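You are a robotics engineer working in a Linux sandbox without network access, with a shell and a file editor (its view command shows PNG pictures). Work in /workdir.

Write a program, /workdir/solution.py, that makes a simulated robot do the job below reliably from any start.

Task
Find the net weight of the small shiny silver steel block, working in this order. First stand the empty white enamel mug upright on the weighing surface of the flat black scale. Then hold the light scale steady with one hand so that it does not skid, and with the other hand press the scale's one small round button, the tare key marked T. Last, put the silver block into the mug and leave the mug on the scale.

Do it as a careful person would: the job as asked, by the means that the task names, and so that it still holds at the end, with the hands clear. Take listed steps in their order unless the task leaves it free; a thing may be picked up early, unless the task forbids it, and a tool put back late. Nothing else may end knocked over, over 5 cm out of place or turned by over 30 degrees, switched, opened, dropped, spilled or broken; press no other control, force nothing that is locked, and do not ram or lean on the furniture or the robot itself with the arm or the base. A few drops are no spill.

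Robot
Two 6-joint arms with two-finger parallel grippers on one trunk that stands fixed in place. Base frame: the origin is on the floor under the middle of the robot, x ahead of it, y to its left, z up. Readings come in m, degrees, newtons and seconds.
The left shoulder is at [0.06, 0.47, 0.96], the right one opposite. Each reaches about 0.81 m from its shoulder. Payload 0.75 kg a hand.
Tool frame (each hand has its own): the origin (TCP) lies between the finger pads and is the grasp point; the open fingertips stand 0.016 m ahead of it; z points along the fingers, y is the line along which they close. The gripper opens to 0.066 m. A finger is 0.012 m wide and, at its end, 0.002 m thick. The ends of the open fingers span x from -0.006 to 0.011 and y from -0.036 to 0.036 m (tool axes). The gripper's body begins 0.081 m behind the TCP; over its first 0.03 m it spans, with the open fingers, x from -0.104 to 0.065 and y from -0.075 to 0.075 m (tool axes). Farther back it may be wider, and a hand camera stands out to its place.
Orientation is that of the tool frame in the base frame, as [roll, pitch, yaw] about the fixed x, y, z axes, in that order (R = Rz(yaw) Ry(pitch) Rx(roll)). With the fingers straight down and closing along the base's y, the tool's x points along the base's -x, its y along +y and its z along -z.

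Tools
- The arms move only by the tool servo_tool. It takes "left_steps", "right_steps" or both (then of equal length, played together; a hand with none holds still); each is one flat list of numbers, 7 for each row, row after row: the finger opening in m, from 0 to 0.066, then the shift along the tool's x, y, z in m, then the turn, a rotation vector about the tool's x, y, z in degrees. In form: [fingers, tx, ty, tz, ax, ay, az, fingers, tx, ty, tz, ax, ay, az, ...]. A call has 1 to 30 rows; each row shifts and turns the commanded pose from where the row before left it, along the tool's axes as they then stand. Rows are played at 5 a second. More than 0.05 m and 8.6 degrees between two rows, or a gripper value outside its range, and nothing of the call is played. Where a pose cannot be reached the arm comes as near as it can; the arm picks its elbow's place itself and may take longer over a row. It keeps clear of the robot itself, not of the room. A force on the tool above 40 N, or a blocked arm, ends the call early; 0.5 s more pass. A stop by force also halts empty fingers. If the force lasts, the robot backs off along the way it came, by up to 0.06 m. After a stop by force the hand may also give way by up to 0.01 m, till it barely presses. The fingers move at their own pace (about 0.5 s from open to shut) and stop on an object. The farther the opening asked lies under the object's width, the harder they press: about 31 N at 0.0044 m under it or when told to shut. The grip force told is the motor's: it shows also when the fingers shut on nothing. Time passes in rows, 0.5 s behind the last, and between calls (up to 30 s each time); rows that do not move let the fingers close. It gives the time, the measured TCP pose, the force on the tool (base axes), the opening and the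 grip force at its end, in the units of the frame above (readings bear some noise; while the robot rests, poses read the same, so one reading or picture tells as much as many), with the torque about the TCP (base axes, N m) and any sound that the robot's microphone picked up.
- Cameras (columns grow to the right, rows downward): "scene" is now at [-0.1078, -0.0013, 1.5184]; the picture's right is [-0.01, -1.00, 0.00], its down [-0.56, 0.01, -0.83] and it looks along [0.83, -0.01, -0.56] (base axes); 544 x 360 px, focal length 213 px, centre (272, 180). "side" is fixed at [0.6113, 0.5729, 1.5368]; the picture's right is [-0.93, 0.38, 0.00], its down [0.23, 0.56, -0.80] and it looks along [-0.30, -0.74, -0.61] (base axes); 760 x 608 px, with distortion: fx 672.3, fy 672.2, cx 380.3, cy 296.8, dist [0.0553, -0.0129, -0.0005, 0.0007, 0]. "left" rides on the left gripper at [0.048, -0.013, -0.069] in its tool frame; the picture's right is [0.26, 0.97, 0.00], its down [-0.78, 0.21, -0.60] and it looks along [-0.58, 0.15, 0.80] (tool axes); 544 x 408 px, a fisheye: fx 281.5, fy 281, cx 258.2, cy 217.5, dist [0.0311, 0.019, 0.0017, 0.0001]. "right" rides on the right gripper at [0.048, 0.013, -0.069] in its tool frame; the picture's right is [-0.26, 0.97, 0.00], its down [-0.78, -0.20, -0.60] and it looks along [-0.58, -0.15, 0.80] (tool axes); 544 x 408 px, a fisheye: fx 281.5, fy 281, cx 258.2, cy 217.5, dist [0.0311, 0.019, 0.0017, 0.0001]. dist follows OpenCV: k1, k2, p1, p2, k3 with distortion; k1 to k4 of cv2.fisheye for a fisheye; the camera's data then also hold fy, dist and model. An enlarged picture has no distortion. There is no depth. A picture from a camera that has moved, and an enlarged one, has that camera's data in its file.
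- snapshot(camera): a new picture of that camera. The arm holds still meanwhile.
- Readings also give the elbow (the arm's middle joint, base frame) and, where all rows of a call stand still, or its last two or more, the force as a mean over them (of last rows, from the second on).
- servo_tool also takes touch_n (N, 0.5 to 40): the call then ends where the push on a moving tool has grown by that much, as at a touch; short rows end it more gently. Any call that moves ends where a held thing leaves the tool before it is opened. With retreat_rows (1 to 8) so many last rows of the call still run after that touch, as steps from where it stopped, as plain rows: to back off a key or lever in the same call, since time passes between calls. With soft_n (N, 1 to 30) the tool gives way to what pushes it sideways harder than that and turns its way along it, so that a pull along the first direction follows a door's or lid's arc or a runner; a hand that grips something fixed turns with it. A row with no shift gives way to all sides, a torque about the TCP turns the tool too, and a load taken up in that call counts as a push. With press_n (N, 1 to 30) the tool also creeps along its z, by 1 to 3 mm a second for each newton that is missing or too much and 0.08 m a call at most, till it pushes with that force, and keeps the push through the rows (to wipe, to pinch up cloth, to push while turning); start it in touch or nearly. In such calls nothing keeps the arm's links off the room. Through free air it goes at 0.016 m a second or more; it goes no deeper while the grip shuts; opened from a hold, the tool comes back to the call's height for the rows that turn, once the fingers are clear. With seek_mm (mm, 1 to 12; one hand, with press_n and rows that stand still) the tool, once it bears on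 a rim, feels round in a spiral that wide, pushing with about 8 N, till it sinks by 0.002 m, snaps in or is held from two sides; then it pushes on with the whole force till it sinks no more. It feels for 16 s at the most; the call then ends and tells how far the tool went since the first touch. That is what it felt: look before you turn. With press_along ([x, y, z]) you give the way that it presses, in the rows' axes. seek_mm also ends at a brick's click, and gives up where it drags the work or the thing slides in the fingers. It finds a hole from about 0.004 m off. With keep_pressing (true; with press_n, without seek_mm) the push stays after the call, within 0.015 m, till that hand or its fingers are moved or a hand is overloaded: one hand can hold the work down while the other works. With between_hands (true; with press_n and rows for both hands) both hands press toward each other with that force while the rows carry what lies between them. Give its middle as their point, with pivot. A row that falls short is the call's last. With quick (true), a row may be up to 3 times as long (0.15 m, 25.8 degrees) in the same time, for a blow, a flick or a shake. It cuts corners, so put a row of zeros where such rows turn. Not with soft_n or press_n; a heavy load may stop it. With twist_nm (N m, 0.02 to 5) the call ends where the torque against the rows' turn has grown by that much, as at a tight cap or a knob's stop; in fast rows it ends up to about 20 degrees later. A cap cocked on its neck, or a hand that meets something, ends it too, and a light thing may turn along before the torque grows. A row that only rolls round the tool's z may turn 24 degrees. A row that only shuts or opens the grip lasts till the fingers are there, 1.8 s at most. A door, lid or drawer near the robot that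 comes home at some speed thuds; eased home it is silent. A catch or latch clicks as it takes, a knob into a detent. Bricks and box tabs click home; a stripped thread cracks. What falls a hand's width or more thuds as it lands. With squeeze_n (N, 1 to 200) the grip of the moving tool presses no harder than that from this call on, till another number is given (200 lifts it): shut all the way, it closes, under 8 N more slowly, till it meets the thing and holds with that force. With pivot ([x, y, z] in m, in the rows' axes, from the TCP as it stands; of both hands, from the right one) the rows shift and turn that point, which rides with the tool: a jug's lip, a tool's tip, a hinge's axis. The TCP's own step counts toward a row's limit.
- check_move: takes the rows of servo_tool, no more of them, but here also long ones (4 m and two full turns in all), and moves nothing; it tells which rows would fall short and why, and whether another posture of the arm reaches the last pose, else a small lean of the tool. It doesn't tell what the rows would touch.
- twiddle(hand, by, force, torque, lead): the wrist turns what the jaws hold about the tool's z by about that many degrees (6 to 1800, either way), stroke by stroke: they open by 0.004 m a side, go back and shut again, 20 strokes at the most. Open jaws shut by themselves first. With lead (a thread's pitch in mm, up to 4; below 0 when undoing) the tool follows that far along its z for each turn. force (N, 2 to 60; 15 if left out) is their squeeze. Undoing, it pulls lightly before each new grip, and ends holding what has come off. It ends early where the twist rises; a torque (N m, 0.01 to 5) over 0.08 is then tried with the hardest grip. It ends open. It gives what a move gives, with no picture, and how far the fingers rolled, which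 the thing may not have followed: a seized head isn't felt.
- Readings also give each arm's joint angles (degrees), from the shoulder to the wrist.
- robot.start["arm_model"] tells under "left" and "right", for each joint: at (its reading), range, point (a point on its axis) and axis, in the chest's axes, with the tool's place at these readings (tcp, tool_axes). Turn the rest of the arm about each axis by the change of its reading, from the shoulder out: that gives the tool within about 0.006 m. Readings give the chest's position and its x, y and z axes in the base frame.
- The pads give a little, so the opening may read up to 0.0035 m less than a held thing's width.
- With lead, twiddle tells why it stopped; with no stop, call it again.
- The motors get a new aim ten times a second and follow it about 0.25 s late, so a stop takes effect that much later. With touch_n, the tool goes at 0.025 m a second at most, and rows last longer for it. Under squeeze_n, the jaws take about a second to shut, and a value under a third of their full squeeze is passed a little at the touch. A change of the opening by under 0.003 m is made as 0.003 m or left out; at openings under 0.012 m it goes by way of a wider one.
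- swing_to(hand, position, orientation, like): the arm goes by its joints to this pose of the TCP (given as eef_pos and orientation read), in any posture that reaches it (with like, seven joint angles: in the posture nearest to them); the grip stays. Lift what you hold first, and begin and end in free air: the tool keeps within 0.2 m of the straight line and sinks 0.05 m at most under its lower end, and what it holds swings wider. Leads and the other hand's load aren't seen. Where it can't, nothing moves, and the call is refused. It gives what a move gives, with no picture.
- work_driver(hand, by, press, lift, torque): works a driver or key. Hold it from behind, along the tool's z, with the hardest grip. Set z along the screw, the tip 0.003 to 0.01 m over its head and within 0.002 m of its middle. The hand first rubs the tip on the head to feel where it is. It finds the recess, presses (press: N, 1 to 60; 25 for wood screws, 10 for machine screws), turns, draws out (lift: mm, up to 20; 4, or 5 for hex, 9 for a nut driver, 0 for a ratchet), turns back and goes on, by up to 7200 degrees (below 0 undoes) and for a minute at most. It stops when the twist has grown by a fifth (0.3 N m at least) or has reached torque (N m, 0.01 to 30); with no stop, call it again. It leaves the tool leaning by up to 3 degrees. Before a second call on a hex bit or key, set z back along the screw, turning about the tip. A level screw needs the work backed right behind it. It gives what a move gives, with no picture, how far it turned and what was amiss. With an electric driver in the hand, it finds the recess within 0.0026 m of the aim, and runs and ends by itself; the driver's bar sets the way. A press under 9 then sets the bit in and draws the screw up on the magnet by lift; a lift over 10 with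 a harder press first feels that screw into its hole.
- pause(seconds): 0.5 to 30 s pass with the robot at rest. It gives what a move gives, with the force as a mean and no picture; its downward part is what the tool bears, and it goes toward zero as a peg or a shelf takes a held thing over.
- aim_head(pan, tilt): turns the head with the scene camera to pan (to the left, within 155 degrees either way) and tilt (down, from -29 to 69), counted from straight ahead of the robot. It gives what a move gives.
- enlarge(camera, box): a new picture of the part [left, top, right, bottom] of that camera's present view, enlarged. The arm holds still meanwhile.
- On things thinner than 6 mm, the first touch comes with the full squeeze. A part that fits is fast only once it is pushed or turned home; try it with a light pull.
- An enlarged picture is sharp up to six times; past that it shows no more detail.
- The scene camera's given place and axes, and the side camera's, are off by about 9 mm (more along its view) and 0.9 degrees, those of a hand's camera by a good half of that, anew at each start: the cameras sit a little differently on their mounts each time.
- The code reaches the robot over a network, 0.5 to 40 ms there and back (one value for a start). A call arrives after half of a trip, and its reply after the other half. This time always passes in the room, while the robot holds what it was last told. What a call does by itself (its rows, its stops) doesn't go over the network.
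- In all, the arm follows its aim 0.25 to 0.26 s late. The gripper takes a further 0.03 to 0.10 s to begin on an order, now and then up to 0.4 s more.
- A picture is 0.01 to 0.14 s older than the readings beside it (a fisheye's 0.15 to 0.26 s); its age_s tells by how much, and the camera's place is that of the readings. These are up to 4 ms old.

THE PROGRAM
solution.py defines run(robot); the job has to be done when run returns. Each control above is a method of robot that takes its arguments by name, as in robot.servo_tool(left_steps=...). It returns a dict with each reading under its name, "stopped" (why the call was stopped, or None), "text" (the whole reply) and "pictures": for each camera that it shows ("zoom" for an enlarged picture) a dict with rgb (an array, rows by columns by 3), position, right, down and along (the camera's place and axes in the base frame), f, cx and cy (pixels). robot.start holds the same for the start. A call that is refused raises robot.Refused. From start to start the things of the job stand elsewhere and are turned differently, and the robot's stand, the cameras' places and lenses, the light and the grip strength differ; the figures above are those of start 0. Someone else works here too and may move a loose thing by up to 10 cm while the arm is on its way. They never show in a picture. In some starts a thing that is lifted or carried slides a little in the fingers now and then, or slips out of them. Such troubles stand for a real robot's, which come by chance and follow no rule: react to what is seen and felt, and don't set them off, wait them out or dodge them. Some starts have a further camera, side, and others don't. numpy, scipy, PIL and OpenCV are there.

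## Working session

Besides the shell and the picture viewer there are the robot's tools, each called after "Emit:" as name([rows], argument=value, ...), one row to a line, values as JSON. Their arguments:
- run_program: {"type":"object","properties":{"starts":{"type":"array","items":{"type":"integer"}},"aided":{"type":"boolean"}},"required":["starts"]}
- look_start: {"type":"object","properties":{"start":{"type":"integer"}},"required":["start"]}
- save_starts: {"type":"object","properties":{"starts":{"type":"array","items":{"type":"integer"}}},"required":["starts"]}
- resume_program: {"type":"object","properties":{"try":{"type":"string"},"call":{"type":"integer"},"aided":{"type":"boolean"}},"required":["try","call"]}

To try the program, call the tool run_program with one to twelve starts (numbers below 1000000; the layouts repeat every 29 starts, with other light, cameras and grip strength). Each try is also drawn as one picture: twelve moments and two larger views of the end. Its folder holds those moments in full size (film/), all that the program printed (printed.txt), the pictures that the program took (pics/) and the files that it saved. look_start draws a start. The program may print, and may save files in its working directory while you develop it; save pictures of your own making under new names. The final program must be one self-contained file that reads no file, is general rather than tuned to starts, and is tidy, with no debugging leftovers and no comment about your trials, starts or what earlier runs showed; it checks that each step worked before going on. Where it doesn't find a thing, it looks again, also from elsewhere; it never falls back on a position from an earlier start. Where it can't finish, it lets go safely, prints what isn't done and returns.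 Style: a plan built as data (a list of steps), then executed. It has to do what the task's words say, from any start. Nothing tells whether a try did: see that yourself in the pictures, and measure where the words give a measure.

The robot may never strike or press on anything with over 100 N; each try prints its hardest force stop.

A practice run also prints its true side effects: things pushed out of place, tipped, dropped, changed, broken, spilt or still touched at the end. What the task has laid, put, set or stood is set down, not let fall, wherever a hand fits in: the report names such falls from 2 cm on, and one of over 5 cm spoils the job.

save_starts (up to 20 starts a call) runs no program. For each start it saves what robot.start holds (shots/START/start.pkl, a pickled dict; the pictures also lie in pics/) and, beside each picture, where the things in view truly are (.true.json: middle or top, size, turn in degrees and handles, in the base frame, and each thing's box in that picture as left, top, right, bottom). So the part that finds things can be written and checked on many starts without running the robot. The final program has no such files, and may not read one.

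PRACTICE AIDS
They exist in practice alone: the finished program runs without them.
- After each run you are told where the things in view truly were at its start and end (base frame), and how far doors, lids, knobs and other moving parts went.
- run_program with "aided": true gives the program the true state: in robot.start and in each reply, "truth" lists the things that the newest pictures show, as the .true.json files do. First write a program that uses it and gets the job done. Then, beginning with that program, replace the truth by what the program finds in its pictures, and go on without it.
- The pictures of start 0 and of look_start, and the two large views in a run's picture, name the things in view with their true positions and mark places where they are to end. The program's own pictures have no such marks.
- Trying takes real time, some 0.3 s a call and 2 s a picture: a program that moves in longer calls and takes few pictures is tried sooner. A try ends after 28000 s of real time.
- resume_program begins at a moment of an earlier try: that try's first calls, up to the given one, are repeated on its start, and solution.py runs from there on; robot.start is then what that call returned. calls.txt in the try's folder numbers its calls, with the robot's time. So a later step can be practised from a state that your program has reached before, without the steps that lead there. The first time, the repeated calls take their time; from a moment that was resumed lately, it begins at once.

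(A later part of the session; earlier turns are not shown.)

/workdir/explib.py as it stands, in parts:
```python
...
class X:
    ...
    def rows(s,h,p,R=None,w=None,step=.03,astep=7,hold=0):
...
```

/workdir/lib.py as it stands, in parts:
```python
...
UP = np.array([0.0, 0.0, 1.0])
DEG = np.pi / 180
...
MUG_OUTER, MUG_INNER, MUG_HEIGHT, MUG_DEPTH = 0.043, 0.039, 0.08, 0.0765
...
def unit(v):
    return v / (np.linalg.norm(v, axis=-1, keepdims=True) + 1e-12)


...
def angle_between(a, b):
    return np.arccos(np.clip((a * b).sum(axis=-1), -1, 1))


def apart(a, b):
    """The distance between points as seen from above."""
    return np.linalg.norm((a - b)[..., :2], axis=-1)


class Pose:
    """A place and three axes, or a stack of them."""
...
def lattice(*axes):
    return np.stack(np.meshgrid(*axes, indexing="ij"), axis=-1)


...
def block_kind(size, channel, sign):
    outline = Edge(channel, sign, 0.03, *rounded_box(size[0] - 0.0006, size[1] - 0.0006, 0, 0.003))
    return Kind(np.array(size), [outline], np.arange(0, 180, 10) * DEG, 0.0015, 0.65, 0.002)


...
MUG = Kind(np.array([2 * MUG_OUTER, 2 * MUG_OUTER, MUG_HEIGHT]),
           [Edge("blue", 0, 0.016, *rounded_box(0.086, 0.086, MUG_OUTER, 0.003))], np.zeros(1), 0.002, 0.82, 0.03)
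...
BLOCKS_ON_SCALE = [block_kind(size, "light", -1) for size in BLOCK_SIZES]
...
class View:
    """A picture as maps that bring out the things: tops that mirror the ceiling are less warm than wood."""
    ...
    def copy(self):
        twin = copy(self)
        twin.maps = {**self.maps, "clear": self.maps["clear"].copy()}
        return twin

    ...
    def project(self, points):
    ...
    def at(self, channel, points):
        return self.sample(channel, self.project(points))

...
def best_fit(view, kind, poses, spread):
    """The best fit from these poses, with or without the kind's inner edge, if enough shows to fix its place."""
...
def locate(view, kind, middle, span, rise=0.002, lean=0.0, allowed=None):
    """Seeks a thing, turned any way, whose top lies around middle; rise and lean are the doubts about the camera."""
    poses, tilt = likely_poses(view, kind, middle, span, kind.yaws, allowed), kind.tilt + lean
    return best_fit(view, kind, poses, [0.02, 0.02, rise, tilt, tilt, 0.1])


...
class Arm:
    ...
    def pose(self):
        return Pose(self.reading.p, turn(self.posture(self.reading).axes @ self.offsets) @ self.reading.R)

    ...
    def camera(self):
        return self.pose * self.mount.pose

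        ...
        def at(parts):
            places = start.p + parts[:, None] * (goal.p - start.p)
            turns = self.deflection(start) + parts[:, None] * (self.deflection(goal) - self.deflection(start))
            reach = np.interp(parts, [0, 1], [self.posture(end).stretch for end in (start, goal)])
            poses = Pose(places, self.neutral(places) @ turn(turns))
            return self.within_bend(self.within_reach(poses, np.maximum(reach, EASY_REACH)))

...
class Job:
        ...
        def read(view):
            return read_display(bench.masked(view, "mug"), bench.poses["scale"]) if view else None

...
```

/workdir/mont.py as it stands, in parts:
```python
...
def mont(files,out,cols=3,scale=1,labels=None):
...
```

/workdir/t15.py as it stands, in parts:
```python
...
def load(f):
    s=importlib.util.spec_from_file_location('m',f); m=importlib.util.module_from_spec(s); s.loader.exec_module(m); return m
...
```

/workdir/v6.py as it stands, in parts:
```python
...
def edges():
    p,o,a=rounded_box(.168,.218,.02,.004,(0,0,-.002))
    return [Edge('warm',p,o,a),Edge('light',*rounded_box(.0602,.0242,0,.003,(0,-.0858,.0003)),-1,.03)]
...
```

```bash
cd /workdir && for s in 1048 1050 1052 1056 1059; do echo == $s; grep -E "DROP|MEASURE . mug|READ weigh|SETBACK|locate block" runs/047_start$s/notes.txt | cut -c1-170 | head -40; done; cat mont.py
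```

```text
== 1048
  9   4.3      locate block 1.00 31/44 sd 1.7
 20  20.5   MEASURE r mug ok scale [-1.6  2.7  0.2] 0.3 mug [-2.5  4.2 -1.2] -3.0 block [-1.6  4.6  0.8] -0.8
 26  26.0   MEASURE r mug ok scale [-1.6  2.7  0.2] 0.3 mug [-2.8  3.9 -1.8] 0.0 block [-1.6  4.6  0.8] -0.8
 60  63.6   MEASURE l mug ok scale [ 2.4  3.8 -8. ] 0.3 mug [ 5.6  0.5 -5. ] 0.0 block [ 2.4  5.7 -7.4] -0.8
 66  68.1   MEASURE l mug FAILED scale [ 2.4  3.8 -8. ] 0.3 mug [-24.4  69.5  -5. ] 3.0 block [ 2.4  5.7 -7.4] -0.8
 66  68.1 SETBACK the mug is not where it was
 75  74.8      locate block 1.00 31/44 sd 1.7
 86  90.1   MEASURE r mug ok scale [-1.5  3.1 -0.2] 0.0 mug [-2.4  3.9 -2.2] 0.0 block [-1.4  5.1  0.4] -1.5
 92  96.2   MEASURE r mug ok scale [-1.5  3.1 -0.2] 0.0 mug [-2.4  3.7 -1.6] 0.0 block [-1.4  5.1  0.4] -1.5
125 130.4   MEASURE l mug ok scale [ 2.6  3.8 -7. ] 0.1 mug [ 5.2  4.  -5.9] -4.0 block [ 2.6  5.8 -6.4] -1.5
131 138.7   MEASURE l mug ok scale [ 2.6  3.8 -7. ] 0.1 mug [ 4.5  1.6 -3.9] -1.0 block [ 2.6  5.8 -6.4] -1.5
158 163.6      locate block 1.00 31/44 sd 1.7
244 246.2      locate block 1.00 31/44 sd 1.7
245 246.2 READ weigh 0 scale [470. 130. 918.]
249 246.2      locate block 1.00 31/44 sd 1.7
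260 263.7      locate block 1.00 44/44 sd 0.2
267 276.9      locate block 1.00 44/44 sd 0.3
279 291.6 DROP row 25/27 [ 463.6  124.8 1069.4] ([0.468, 0.104, 0.929], 0) mug [0.469, 0.128, 0.958] 0
279 291.6 SETBACK dev drop
287 297.5      locate block 0.73 32/44 sd 3.2
288 297.5      locate block 0.71 24/34 sd 3.3
289 297.5      locate block None
290 297.5 READ weigh 140 scale [470. 130. 918.]
296 306.1   MEASURE l mug ok scale [ 3.8  3.5 -5.8] -0.1 mug [ 2.4  4.3 -4.1] -6.0
297 306.1      locate block 0.86 31/44 sd 0.8
308 316.9      locate block None
308 316.9 SETBACK the block is not where it was
316 323.1      locate block 0.77 34/44 sd 1.3
317 323.1      locate block None
318 323.1      locate block None
319 323.1 READ weigh 140 scale [470. 130. 918.]
325 331.6   MEASURE l mug ok scale [ 3.5  4.1 -5.8] -0.1 mug [ 2.3  4.6 -4.1] -6.0
326 331.6      locate block 0.83 30/44 sd 0.8
337 347.6      locate block None
338 347.6      locate block None
339 347.6      locate block None
340 347.6      locate block 0.77 34/44 sd 0.5
341 347.6      locate block None
342 347.6      locate block None
347 356.4      locate block None
== 1050
  9   4.2      locate block 1.00 44/44 sd 1.7
 20  16.5   MEASURE l mug ok scale [ 0.8 -0.3 -4.4] 0.6 mug [ 1.2  0.5 -5. ] -1.0 block [-2.6 -2.1 -3.6] 0.0
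 26  24.1   MEASURE l mug ok scale [ 0.4  0.  -1.2] 1.2 mug [ 1.8  0.2 -3.4] -1.0 block [-3.  -1.8 -0.4] 0.0
 54  50.3      locate block 1.00 44/44 sd 1.7
131 129.2      locate block 0.98 43/44 sd 1.7
142 144.0 READ weigh 0 scale [533. 240. 918.]
150 150.0      locate block 1.00 44/44 sd 1.7
161 169.4      locate block 1.00 44/44 sd 0.2
167 178.2      locate block 1.00 44/44 sd 0.2
179 189.1 DROP row 7/22 [ 328.7  279.4 1070.1] ([0.312, 0.291, 0.907], 0) mug [0.514, 0.284, 0.958] 0
179 189.1 SETBACK dev drop
187 196.4      locate block 1.00 44/44 sd 1.7
193 203.3 READ weigh 0 scale [533. 240. 918.]
204 219.8      locate block 1.00 44/44 sd 0.2
210 231.6      locate block 1.00 44/44 sd 0.2
222 243.7 DROP row 12/20 [ 416.5  278.3 1072.8] ([0.421, 0.266, 0.907], 0) mug [0.514, 0.284, 0.958] 0
222 243.7 SETBACK dev drop
230 249.2      locate block 0.73 32/44 sd 2.5
231 249.2      locate block 0.68 23/34 sd 3.2
232 249.2      locate block 0.81 21/26 sd 3.3
238 256.6 READ weigh 0 scale [533. 240. 918.]
243 263.4 SETBACK the left hand can't get a view of its work
251 270.4      locate block 0.73 32/44 sd 2.5
252 270.4      locate block 0.68 23/34 sd 3.2
253 270.4      locate block 0.81 21/26 sd 3.3
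259 277.8 READ weigh 0 scale [533. 240. 918.]
274 295.4      locate block None
274 295.4 SETBACK the block is not where it was
282 301.5      locate block 0.75 33/44 sd 2.5
283 301.5      locate block 0.68 23/34 sd 3.2
284 301.5      locate block 0.77 20/26 sd 3.3
290 309.0 READ weigh 0 scale [533. 240. 918.]
300 320.2      locate block None
301 320.2      locate block None
302 320.2      locate block None
303 320.2      locate block None
304 320.2      locate block None
305 320.2      locate block None
310 327.6      locate block None
311 327.6      locate block None
== 1052
  9   5.2      locate block 1.00 44/44 sd 1.5
 20  21.1   MEASURE r mug ok scale [2.7 1.7 2.4] -0.9 mug [ 1.1 -4.8 -6.1] 0.0 block [2.5 1.9 3.6] 0.0
 26  29.6   MEASURE r mug ok scale [16.   5.5 -7.8] -1.0 mug [ 1.  -0.1 -2.8] -3.0 block [15.9  5.8 -6.6] 0.0
 60  66.5   MEASURE l mug ok scale [-0.2 -0.2 -0.8] -0.9 mug [-1.3  0.  -1.1] -1.1 block [-0.3  0.1  0.3] 0.0
 66  75.5   MEASURE l mug ok scale [-0.2 -0.2 -0.8] -0.9 mug [-0.5 -0.1 -0. ] -1.1 block [-0.3  0.1  0.3] 0.0
 98 107.3      locate block 1.00 44/44 sd 1.5
183 192.1      locate block 1.00 44/44 sd 1.5
189 198.7 READ weigh 0 scale [514. 130. 918.]
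197 204.7      locate block 1.00 44/44 sd 1.5
208 224.6      locate block 1.00 44/44 sd 0.2
214 235.0      locate block 1.00 44/44 sd 0.2
227 247.4 DROP row 6/25 [ 314.8  117.2 1067.8] ([0.346, 0.081, 0.907], 180) mug [0.485, 0.125, 0.958] 0
227 247.4 SETBACK dev drop
235 253.9      locate block 1.00 44/44 sd 1.7
241 260.5 READ weigh 0 scale [514. 130. 918.]
252 278.6      locate block 1.00 44/44 sd 0.2
259 292.4      locate block 1.00 44/44 sd 0.2
271 306.6 DROP row 21/25 [ 465.3  117.  1058.4] ([0.344, 0.01, 0.907], 0) mug [0.494, 0.13, 0.958] 0
271 306.6 SETBACK dev drop
279 312.9      locate block 1.00 44/44 sd 1.7
285 319.3 READ weigh 0 scale [514. 130. 918.]
296 338.1      locate block 1.00 44/44 sd 0.2
302 349.8      locate block 1.00 44/44 sd 0.6
315 363.1 DROP row 11/14 [ 459.7   99.1 1069.7] ([0.446, 0.088, 0.925], 0) mug [0.494, 0.13, 0.958] 0
315 363.1 SETBACK dev drop
323 369.4      locate block 0.70 31/44 sd 1.3
324 369.4      locate block 0.68 23/34 sd 3.3
325 369.4      locate block None
331 376.7 READ weigh 140 scale [514. 130. 918.]
337 384.4   MEASURE l mug ok scale [ 0.9 -0.6 -1.5] -1.1 mug [-0.1  1.3  0.8] -3.0
338 384.4      locate block None
339 384.4      locate block None
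340 384.4      locate block None
== 1056
  9   4.2      locate block 1.00 38/44 sd 1.7
 20  20.3   MEASURE l mug ok scale [-1.9 -1.7 -8.1] -0.3 mug [ 4.  -3.4 -6.3] 0.0 block [-3.7 -2.7 -7.1] -0.4
 26  24.7   MEASURE l mug ok scale [ 6.5 -4.7 -0.2] -0.8 mug [ 4.5 -0.5 -6.1] 0.0 block [ 4.7 -5.7  0.7] -0.4
 55  53.0      locate block 1.00 38/44 sd 1.7
134 136.1      locate block 1.00 38/44 sd 1.7
140 142.5 READ weigh 0 scale [519.  93. 918.]
148 148.5      locate block 1.00 38/44 sd 1.7
159 164.7      locate block 1.00 44/44 sd 0.2
165 176.1      locate block 1.00 44/44 sd 0.3
177 188.8 DROP row 15/23 [ 421.4  123.4 1062.4] ([0.382, 0.126, 0.915], 90) mug [0.483, 0.081, 0.958] 0
177 188.8 SETBACK dev drop
185 195.2      locate block 0.66 29/44 sd 1.3
186 195.2      locate block None
187 195.2      locate block None
193 202.4 READ weigh 0 scale [519.  93. 918.]
203 215.4      locate block None
204 215.4      locate block 1.00 34/34 sd 0.5
215 227.8      locate block 1.00 34/34 sd 0.3
221 237.3      locate block 1.00 34/34 sd 0.9
233 249.1 DROP row 9/16 [ 421.4  119.3 1072.5] ([0.345, 0.152, 0.907], 180) mug [0.483, 0.081, 0.958] 0
233 249.1 SETBACK dev drop
241 255.3      locate block 1.00 44/44 sd 1.7
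247 261.8 READ weigh 0 scale [519.  93. 918.]
258 280.9      locate block 1.00 44/44 sd 0.2
264 292.1      locate block 1.00 44/44 sd 0.6
276 301.9 DROP row 2/11 [ 335.7  153.5 1020.1] ([0.347, 0.146, 0.907], 180) mug [0.483, 0.081, 0.958] 0
276 301.9 SETBACK dev drop
284 307.4      locate block 1.00 44/44 sd 1.7
290 313.8 READ weigh 0 scale [519.  93. 918.]
302 337.8      locate block 1.00 44/44 sd 0.2
308 348.8      locate block None
308 348.8 SETBACK the block is not where it was
316 358.9      locate block 1.00 44/44 sd 1.7
322 365.2 READ weigh 0 scale [519.  93. 918.]
333 384.4      locate block 1.00 44/44 sd 0.2
339 394.6      locate block 1.00 44/44 sd 0.7
351 407.2 DROP row 12/12 [ 484.9   93.6 1070.6] ([0.52, 0.084, 0.942], 90) mug [0.493, 0.077, 0.958] 0
351 407.2 SETBACK dev drop
359 413.3      locate block None
360 413.3      locate block None
== 1059
  9   5.3      locate block 1.00 44/44 sd 2.1
 20  21.8   MEASURE r mug ok scale [ 0.6  0.2 -0.4] 0.6 mug [-1.3  2.1  0.1] -7.0 block [-0.6  1.7  0.8] 0.4
 26  30.9   MEASURE r mug ok scale [-1.9 -2.2  2.9] 0.8 mug [ 0.5  0.1 -0.1] 2.0 block [-3.1 -0.8  4. ] 0.4
 59  69.5   MEASURE l mug ok scale [-0.2  2.4 -1.3] 1.1 mug [ 5.2  4.9 -2.5] 2.2 block [-1.4  3.9 -0.1] 0.4
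 65  74.1   MEASURE l mug ok scale [-0.2  2.4 -1.3] 1.1 mug [ 3.6  5.6 -0.7] -3.8 block [-1.4  3.9 -0.1] 0.4
 94 102.0      locate block 1.00 44/44 sd 2.1
164 174.7      locate block 1.00 44/44 sd 2.1
165 174.7 READ weigh 0 scale [516. 184. 918.]
169 174.7      locate block 1.00 44/44 sd 2.1
180 188.8      locate block 1.00 44/44 sd 0.2
186 197.3      locate block 1.00 44/44 sd 0.5
198 208.9 DROP row 9/11 [ 503.3  167.1 1054.3] ([0.499, 0.124, 0.925], 0) mug [0.541, 0.196, 0.958] 0
198 208.9 SETBACK dev drop
206 214.6      locate block 0.82 36/44 sd 2.9
207 214.6 READ weigh 140 scale [516. 184. 918.]
213 221.7   MEASURE l mug ok scale [-0.3  2.  -1.2] 0.7 mug [1.  4.2 0.3] 0.0 block [ 115.3 -491.8  -18.8] -10.1
214 221.7      locate block None
215 221.7      locate block None
216 221.7      locate block None
import sys
from PIL import Image, ImageDraw
def mont(files,out,cols=3,scale=1,labels=None):
    ims=[Image.open(f).convert('RGB') if isinstance(f,str) else Image.fromarray(f) for f in files]
    if scale!=1: ims=[im.resize((int(im.width*scale),int(im.height*scale)),Image.LANCZOS) for im in ims]
    w=max(i.width for i in ims); h=max(i.height for i in ims)
    W=Image.new('RGB',(w*min(cols,len(ims)),h*((len(ims)+cols-1)//cols)))
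    for i,im in enumerate(ims):
        l=labels[i] if labels else (files[i].split('/')[-1] if isinstance(files[i],str) else str(i))
        ImageDraw.Draw(im).text((4,4),str(l),fill=(255,255,0),stroke_width=1,stroke_fill=(0,0,0))
        W.paste(im,(w*(i%cols),h*(i//cols)))
    W.save(out)
if __name__=='__main__': mont(sys.argv[3:],sys.argv[1],int(sys.argv[2]))
```

```bash
cd /workdir && for s in 1048 1050 1052 1056 1059; do echo == $s; ls runs/047_start$s/pics/ | grep -E "left.png|right.png" | tr '\n' ' '; echo; done; python3 - <<'E'
import pickle
for s in (1048,1050,1052,1056,1059):
    L=pickle.load(open(f'runs/047_start{s}/log.pkl','rb'))
    notes=open(f'runs/047_start{s}/notes.txt').read().splitlines()
    print(s,[l[:40] for l in notes if 'MEASURE' in l and ' mug ok' in l[:40]][-8:])
E
```

```text
== 1048
000_left.png 000_right.png 010_right.png 015_right.png 020_right.png 050_left.png 055_left.png 060_left.png 071_right.png 076_right.png 081_right.png 110_left.png 114_left.png 119_left.png 148_right.png 158_left.png 167_right.png 171_right.png 186_left.png 191_left.png 223_left.png 227_left.png 233_left.png 254_left.png 259_left.png 263_left.png 274_left.png 278_left.png 284_left.png 288_left.png 293_left.png 297_left.png 301_left.png 312_left.png 316_left.png 322_left.png 326_left.png 330_left.png 335_left.png 339_left.png 350_left.png 354_left.png 359_left.png 364_left.png 368_left.png 372_left.png 376_left.png 387_left.png 391_left.png 397_left.png 401_left.png 405_left.png 414_right.png 418_right.png 428_left.png 432_left.png 438_left.png 442_left.png 446_left.png 455_right.png 459_right.png 469_left.png 473_left.png 479_left.png 483_left.png 487_left.png 495_right.png 500_right.png 510_left.png 514_left.png 519_left.png 524_left.png 528_left.png 536_right.png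 540_right.png 551_left.png 555_left.png 560_left.png 564_left.png 568_left.png 577_right.png 581_right.png 591_left.png 595_left.png 600_left.png 605_left.png 609_left.png 617_right.png 621_right.png 631_left.png 636_left.png 641_left.png 645_left.png 649_left.png 657_right.png 662_right.png 672_left.png 
== 1050
000_left.png 000_right.png 010_left.png 015_left.png 020_left.png 053_right.png 059_left.png 069_right.png 088_left.png 092_left.png 125_left.png 130_left.png 140_left.png 145_left.png 150_left.png 172_left.png 177_left.png 181_left.png 186_left.png 208_left.png 212_left.png 223_left.png 232_right.png 236_right.png 247_left.png 251_left.png 256_left.png 260_left.png 264_left.png 269_left.png 273_left.png 277_left.png 297_left.png 301_left.png 306_left.png 331_right.png 336_left.png 345_right.png 361_left.png 365_left.png 396_left.png 407_left.png 411_left.png 415_left.png 419_left.png 424_left.png 428_left.png 433_left.png 444_left.png 448_left.png 452_left.png 456_left.png 461_left.png 465_left.png 469_left.png 479_left.png 484_left.png 488_left.png 492_left.png 496_left.png 500_left.png 504_left.png 515_left.png 519_left.png 523_left.png 527_left.png 532_left.png 540_right.png 544_right.png 554_left.png 559_left.png 563_left.png 567_left.png 571_left.png 579_right.png 584_right.png 594_left.png 598_left.png 602_left.png 606_left.png 610_left.png 619_right.png 623_right.png 630_left.png 634_left.png 638_left.png 643_left.png 647_left.png 655_right.png 659_right.png 666_left.png 
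== 1052
000_left.png 000_right.png 011_right.png 016_right.png 021_right.png 051_left.png 056_left.png 061_left.png 099_right.png 109_left.png 118_right.png 123_right.png 134_left.png 139_left.png 171_left.png 182_left.png 186_left.png 191_left.png 214_left.png 218_left.png 223_left.png 229_left.png 249_left.png 254_left.png 258_left.png 263_left.png 284_left.png 289_left.png 
== 1056
000_left.png 000_right.png 010_left.png 015_left.png 020_left.png 054_right.png 064_left.png 074_right.png 092_left.png 096_left.png 128_left.png 139_left.png 143_left.png 148_left.png 170_left.png 174_left.png 179_left.png 183_left.png 188_left.png 192_left.png 213_left.png 218_left.png 222_left.png 227_left.png 247_left.png 252_left.png 257_left.png 262_left.png 273_left.png 277_left.png 281_left.png 286_left.png 306_left.png 311_left.png 315_left.png 319_left.png 326_left.png 331_left.png 
== 1059
000_left.png 000_right.png 011_right.png 016_right.png 021_right.png 050_left.png 055_left.png 060_left.png 094_right.png 100_left.png 105_left.png 109_left.png 126_right.png 159_left.png 163_left.png 168_left.png 190_left.png 
1048 ['512 511.7   MEASURE l mug ok scale [ 3.4', '590 577.5   MEASURE l mug ok scale [ 3.5', '668 644.0   MEASURE l mug ok scale [ 3.5', '744 709.2   MEASURE l mug ok scale [ 3.7', '821 774.9   MEASURE l mug ok scale [ 3.2', '899 841.5   MEASURE l mug ok scale [ 3.3', '977 907.8   MEASURE l mug ok scale [ 3.5', '1055 974.2   MEASURE l mug ok scale [ 3.']
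1050 [' 20  16.5   MEASURE l mug ok scale [ 0.8', ' 26  24.1   MEASURE l mug ok scale [ 0.4', '370 382.4   MEASURE l mug ok scale [ 0.7', '376 387.9   MEASURE l mug ok scale [ 0.7']
1052 [' 20  21.1   MEASURE r mug ok scale [2.7 ', ' 26  29.6   MEASURE r mug ok scale [16. ', ' 60  66.5   MEASURE l mug ok scale [-0.2', ' 66  75.5   MEASURE l mug ok scale [-0.2', '337 384.4   MEASURE l mug ok scale [ 0.9']
1056 [' 20  20.3   MEASURE l mug ok scale [-1.9', ' 26  24.7   MEASURE l mug ok scale [ 6.5', '373 429.8   MEASURE l mug ok scale [ 1.7', '404 459.8   MEASURE l mug ok scale [ 1.9']
1059 [' 20  21.8   MEASURE r mug ok scale [ 0.6', ' 26  30.9   MEASURE r mug ok scale [-1.9', ' 59  69.5   MEASURE l mug ok scale [-0.2', ' 65  74.1   MEASURE l mug ok scale [-0.2', '213 221.7   MEASURE l mug ok scale [-0.3']
```

```bash
cd /workdir && python3 mont.py /tmp/a.png 3 runs/047_start1048/pics/254_left.png runs/047_start1048/pics/274_left.png runs/047_start1056/pics/306_left.png runs/047_start1056/pics/331_left.png runs/047_start1052/pics/289_left.png runs/047_start1059/pics/190_left.png; grep -E "DROP|SETBACK|weigh" runs/047_start1050/notes.txt | cut -c1-150 | sed -n 1,30p; cat runs/047_start1050/printed.txt | head -30
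```

```text
142 144.0 READ weigh 0 scale [533. 240. 918.]
179 189.1 DROP row 7/22 [ 328.7  279.4 1070.1] ([0.312, 0.291, 0.907], 0) mug [0.514, 0.284, 0.958] 0
179 189.1 SETBACK dev drop
193 203.3 READ weigh 0 scale [533. 240. 918.]
222 243.7 DROP row 12/20 [ 416.5  278.3 1072.8] ([0.421, 0.266, 0.907], 0) mug [0.514, 0.284, 0.958] 0
222 243.7 SETBACK dev drop
238 256.6 READ weigh 0 scale [533. 240. 918.]
243 263.4 SETBACK the left hand can't get a view of its work
259 277.8 READ weigh 0 scale [533. 240. 918.]
274 295.4 SETBACK the block is not where it was
290 309.0 READ weigh 0 scale [533. 240. 918.]
349 365.0 DROP row 14/16 [ 513.   276.3 1071.1] ([0.556, 0.289, 0.929], 0) mug [0.558, 0.304, 0.958] 0
349 365.0 SETBACK dev drop
490 498.5 READ weigh 0 scale [533. 240. 918.]
506 512.1 READ weigh 0 scale [533. 240. 918.]
551 553.4 SETBACK the block is not where it was
567 569.0 READ weigh 0 scale [533. 240. 918.]
611 606.6 SETBACK the block is not where it was
627 619.5 READ weigh 0 scale [533. 240. 918.]
671 655.8 SETBACK the block is not where it was
687 669.0 READ weigh 0 scale [533. 240. 918.]
746 713.3 SETBACK the block was not found
762 727.4 READ weigh 0 scale [533. 240. 918.]
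821 771.5 SETBACK the block was not found
837 785.7 READ weigh 0 scale [533. 240. 918.]
896 828.7 SETBACK the block was not found
909 838.5 READ weigh 0 scale [533. 240. 918.]
968 882.0 SETBACK the block was not found
981 891.7 READ weigh 0 scale [533. 240. 918.]
Trying to put the block into the mug: dev drop
Trying to put the block into the mug: dev drop
Trying to put the block into the mug: the left hand can't get a view of its work
Trying to put the block into the mug: the block is not where it was
Trying to put the block into the mug: dev drop
Trying to put the block into the mug: the block is not where it was
Trying to put the block into the mug: the block is not where it was
Trying to put the block into the mug: the block is not where it was
Trying to put the block into the mug: the block was not found
Trying to put the block into the mug: the block was not found
Trying to put the block into the mug: the block was not found
Trying to put the block into the mug: the block was not found
Not done: put the block into the mug
```

View /tmp/a.png

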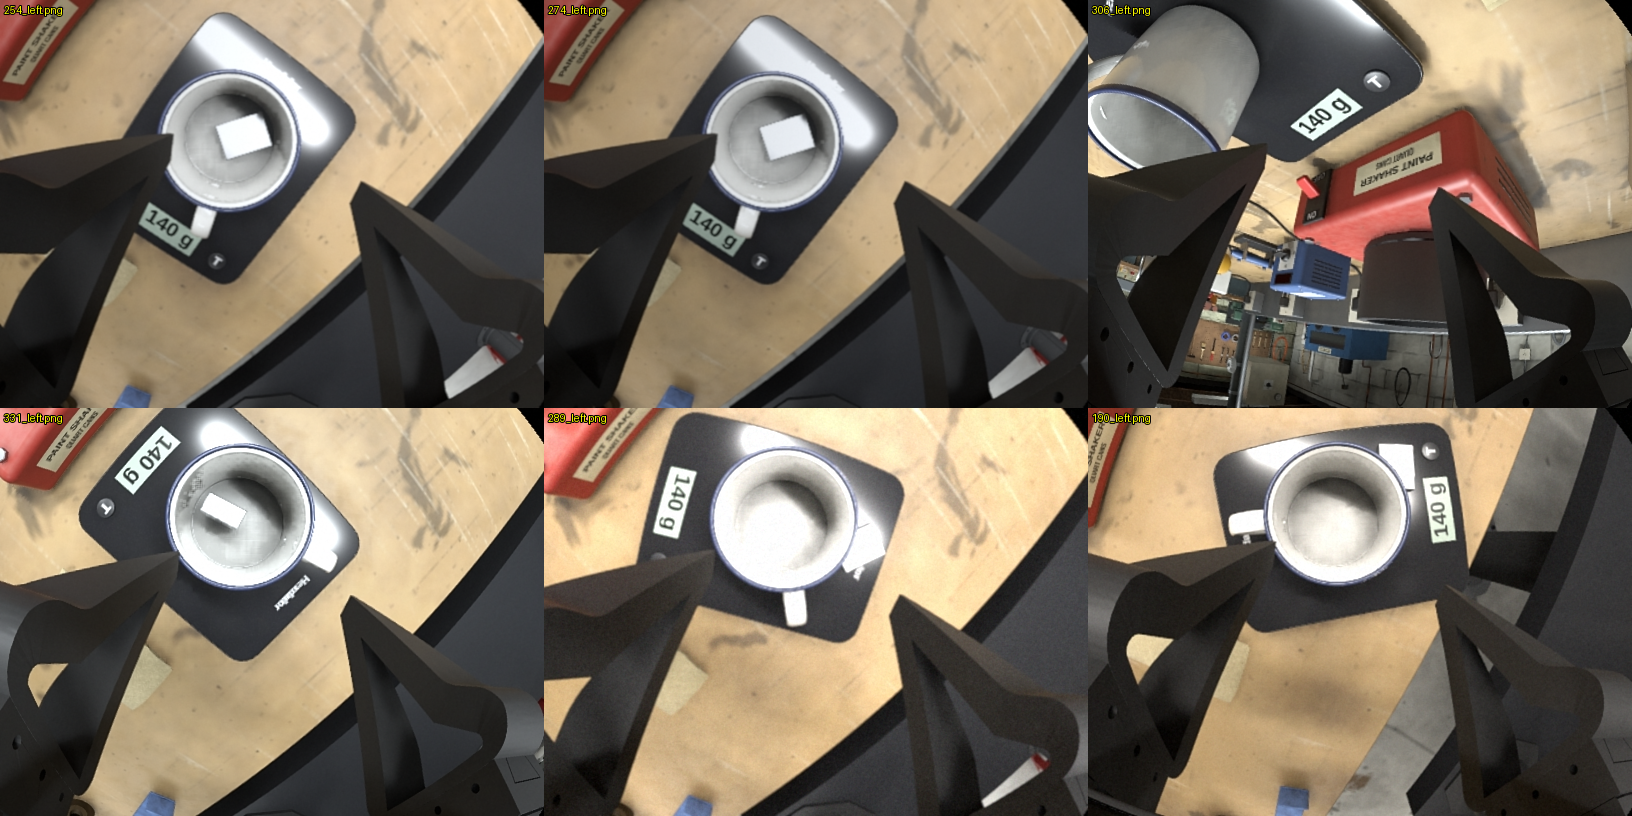

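```bash
cd /workdir && cp -r src old/src_047 && cp lib.py old/lib_047.py && cat ed.py && ls runs/*/log.pkl | wc -l && du -sh runs && df -h . | tail -1 && cat > gi.py <<'E'
# gather views into the mug from dev logs
import pickle,glob,sys,numpy as np
from lib import *
out=[]
for f in sorted(glob.glob('runs/0[34]*/log.pkl')):
    try: L=pickle.load(open(f,'rb'))
    except Exception as e: continue
    pic=None; T={}
    for i,(n,kn,k,r) in enumerate(L):
        if n!='locate':
            t=r.get('truth') or []
            T.update({o['name']:o for o in (t['things'] if isinstance(t,dict) and 'things' in t else t)})
        if n in('snapshot','enlarge'): pic=list(r['pictures'].values())[0]; last=r
        if n=='locate' and kn=='mug' and pic is not None and pic.get('model')=='fisheye' and r['points'] is not None and 'clear' in k:
            side='left' if 'left' in last['pictures'] else 'right'
            if last[side+'_width']<.06: continue
            v=View(pic,Pose(*k['camera'])); v.maps['clear']=np.unpackbits(k['clear'])[:v.maps['clear'].size].reshape(v.maps['clear'].shape).astype(np.float32)
            g=best_fit(v,MUG,[Pose(*P) for P in k['poses']],k['spread'])
            if not g: continue
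            b=T.get('steel spacer block'); inside=bool(b and apart(np.array(b['centre']),g.pose.p)<.04)
            out.append(dict(name=f'{f[5:18]}:{i}',pic=pic,camera=k['camera'],clear=k['clear'],mug=g.pose.p,inside=inside))
pickle.dump(out,open('/tmp/inside0.pkl','wb')); print(len(out),sum(o['inside'] for o in out))
E
time python3 gi.py
```

```text
def edit(p,*pairs):
    s=open(p).read()
    for a,b in pairs:
        if isinstance(a,tuple):
            i=s.index(a[0]); j=s.index(a[1],i) if a[1] else len(s); s=s[:i]+b+s[j:]
        else:
            assert s.count(a)==1,(a,s.count(a)); s=s.replace(a,b)
    open(p,'w').write(s)
P1,P2,P3,P4=['/workdir/src/'+n for n in('p1_vision.py','p2_arm.py','p3_bench.py','p4_job.py')]
152
6.6G	runs
/dev/vda        252G  9.6G   72G  12% /Traceback (most recent call last):
  File "/workdir/gi.py", line 16, in <module>
    if last[side+'_width']<.06: continue
       ~~~~^^^^^^^^^^^^^^^
KeyError: 'left_width'

real	0m0.633s
user	0m0.571s
sys	0m0.139s
```

```bash
cd /workdir && python3 - <<'E'
s=open('gi.py').read()
s=s.replace("        if n in('snapshot','enlarge'): pic=list(r['pictures'].values())[0]; last=r\n","        if n in('snapshot','enlarge'): pic=list(r['pictures'].values())[0]; last=r\n        if 'left_width' in r: W=r\n").replace("last[side+'_width']","W[side+'_width']")
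open('gi.py','w').write(s)
E
time python3 gi.py
```

```text
230 16
real	0m17.438s
user	0m15.325s
sys	0m1.308s
```

```bash
cd /workdir && cat > gi2.py <<'E'
import pickle,sys,numpy as np,cv2
from lib import *
from mont import mont
from scipy.ndimage import gaussian_gradient_magnitude as ggm, gaussian_filter as gf
def load(*fs): return [o for f in fs for o in pickle.load(open(f,'rb'))]
def view(o):
    v=View(o['pic'],Pose(*o['camera'])); v.maps['clear']=np.unpackbits(o['clear'])[:v.maps['clear'].size].reshape(v.maps['clear'].shape).astype(np.float32); return v
def floor(o,R=.032):
    v=view(o); mug=o['mug']; s=np.arange(-.045,.0451,.001)
    F=mug+lattice(s,s,[-MUG_DEPTH])[:,:,0]
    q=F+(v.camera.p-F)*MUG_DEPTH/(v.camera.p[2]-F[...,2:])
    light=v.at('light',F); ok=(apart(F,mug)<R)&(apart(q,mug)<.035)
    return light,ok,angle_between(unit(v.camera.p-mug),UP)/DEG
if __name__=='__main__':
    D=load(*sys.argv[1:]); rows=[]
    for o in D:
        light,ok,sl=floor(o)
        g=ggm(light,1); ok&=np.isfinite(g)
        if ok.sum()<200: continue
        rows.append((np.sort(g[ok])[-100],o['inside'],ok.sum(),sl,light,ok,o['name']))
    rows.sort(key=lambda r:-r[0]); ims=[];lab=[]
    for sc,ins,n,sl,light,ok,name in rows[:84]:
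        im=np.repeat((np.nan_to_num(light)*250).clip(0,255).astype(np.uint8)[...,None],3,2); im[~ok,2]//=2
        ims.append(cv2.resize(im,None,fx=1.4,fy=1.4)); lab.append('%s %.3f s%d'%('IN' if ins else '-',sc,sl))
    mont(ims,'/tmp/a.png',12,1,lab); print(len(rows),[('%.3f'%r[0]) for r in rows if r[1]])
E
python3 gi2.py /tmp/inside0.pkl
```

```text
136 ['0.138', '0.113', '0.111', '0.108', '0.107', '0.107', '0.107', '0.105', '0.105', '0.104', '0.104', '0.101', '0.101', '0.098', '0.093', '0.069']
```

View /tmp/a.png

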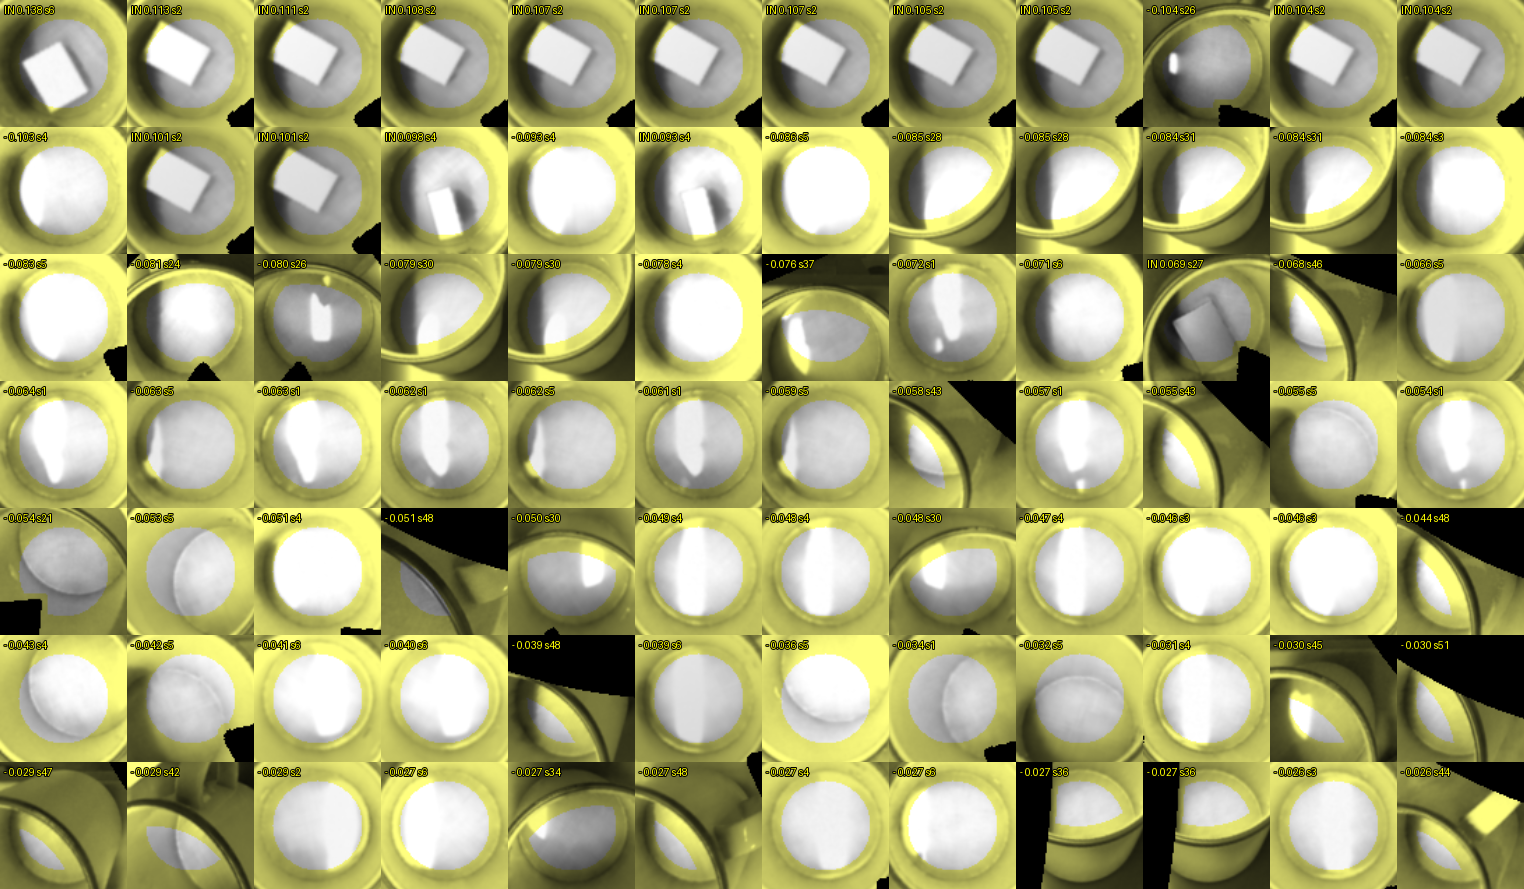

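```bash
cd /workdir && cat > gi3.py <<'E'
from gi2 import *
from multiprocessing import Pool
def one(o):
    v=view(o); mug=o['mug']; res=[]
    sl=angle_between(unit(v.camera.p-mug),UP)/DEG
    for kind in BLOCKS_ON_SCALE:
        f=locate(v,kind,mug+UP*(kind.size[2]-MUG_DEPTH),(.03,.03),allowed=lambda p:apart(p,mug)<.026)
        res.append((f.share*f.count/len(kind.edges[0].points),f.share,f.count,len(kind.edges[0].points),f.pose.p,f.pose.R,kind.size) if f else (0,0,0,0,None,None,None))
    return max(res,key=lambda r:r[0]),sl
if __name__=='__main__':
    D=load(*sys.argv[1:]); R=Pool().map(one,D); rows=sorted(zip(R,D),key=lambda r:-r[0][0][0]-.001*r[1]['inside']); ims=[];lab=[]
    for (r,sl),o in rows:
        if r[0]==0 and not o['inside']: continue
        v=view(o); im=o['pic']['rgb'].copy(); u=v.project(o['mug']).astype(int)
        if r[0]:
            for q in v.project(Pose(r[4],r[5])(block_kind(r[6],'light',1).edges[0].points)): cv2.circle(im,(int(q[0]),int(q[1])),0,(255,0,0),-1)
        im=np.pad(im,((80,80),(80,80),(0,0)))[u[1]:u[1]+160,u[0]:u[0]+160]
        ims.append(im); lab.append('%s %.2f %d/%d s%d'%('IN' if o['inside'] else '-',r[1],r[2],r[3],sl))
    mont(ims[:70],'/tmp/a.png',10,1,lab); print(lab)
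E
nproc; time python3 gi3.py /tmp/inside0.pkl
```

```text
2
['IN 1.00 44/44 s2', 'IN 1.00 44/44 s2', 'IN 1.00 44/44 s2', 'IN 1.00 44/44 s2', 'IN 1.00 44/44 s2', 'IN 1.00 44/44 s2', 'IN 1.00 44/44 s2', 'IN 1.00 44/44 s2', 'IN 1.00 44/44 s2', 'IN 1.00 44/44 s2', 'IN 1.00 44/44 s2', 'IN 1.00 44/44 s6', 'IN 1.00 26/26 s4', 'IN 0.98 43/44 s2', 'IN 0.88 23/26 s4', '- 0.71 24/34 s44', 'IN 0.00 0/0 s27']
real	0m22.430s
user	0m42.746s
sys	0m0.341s
```

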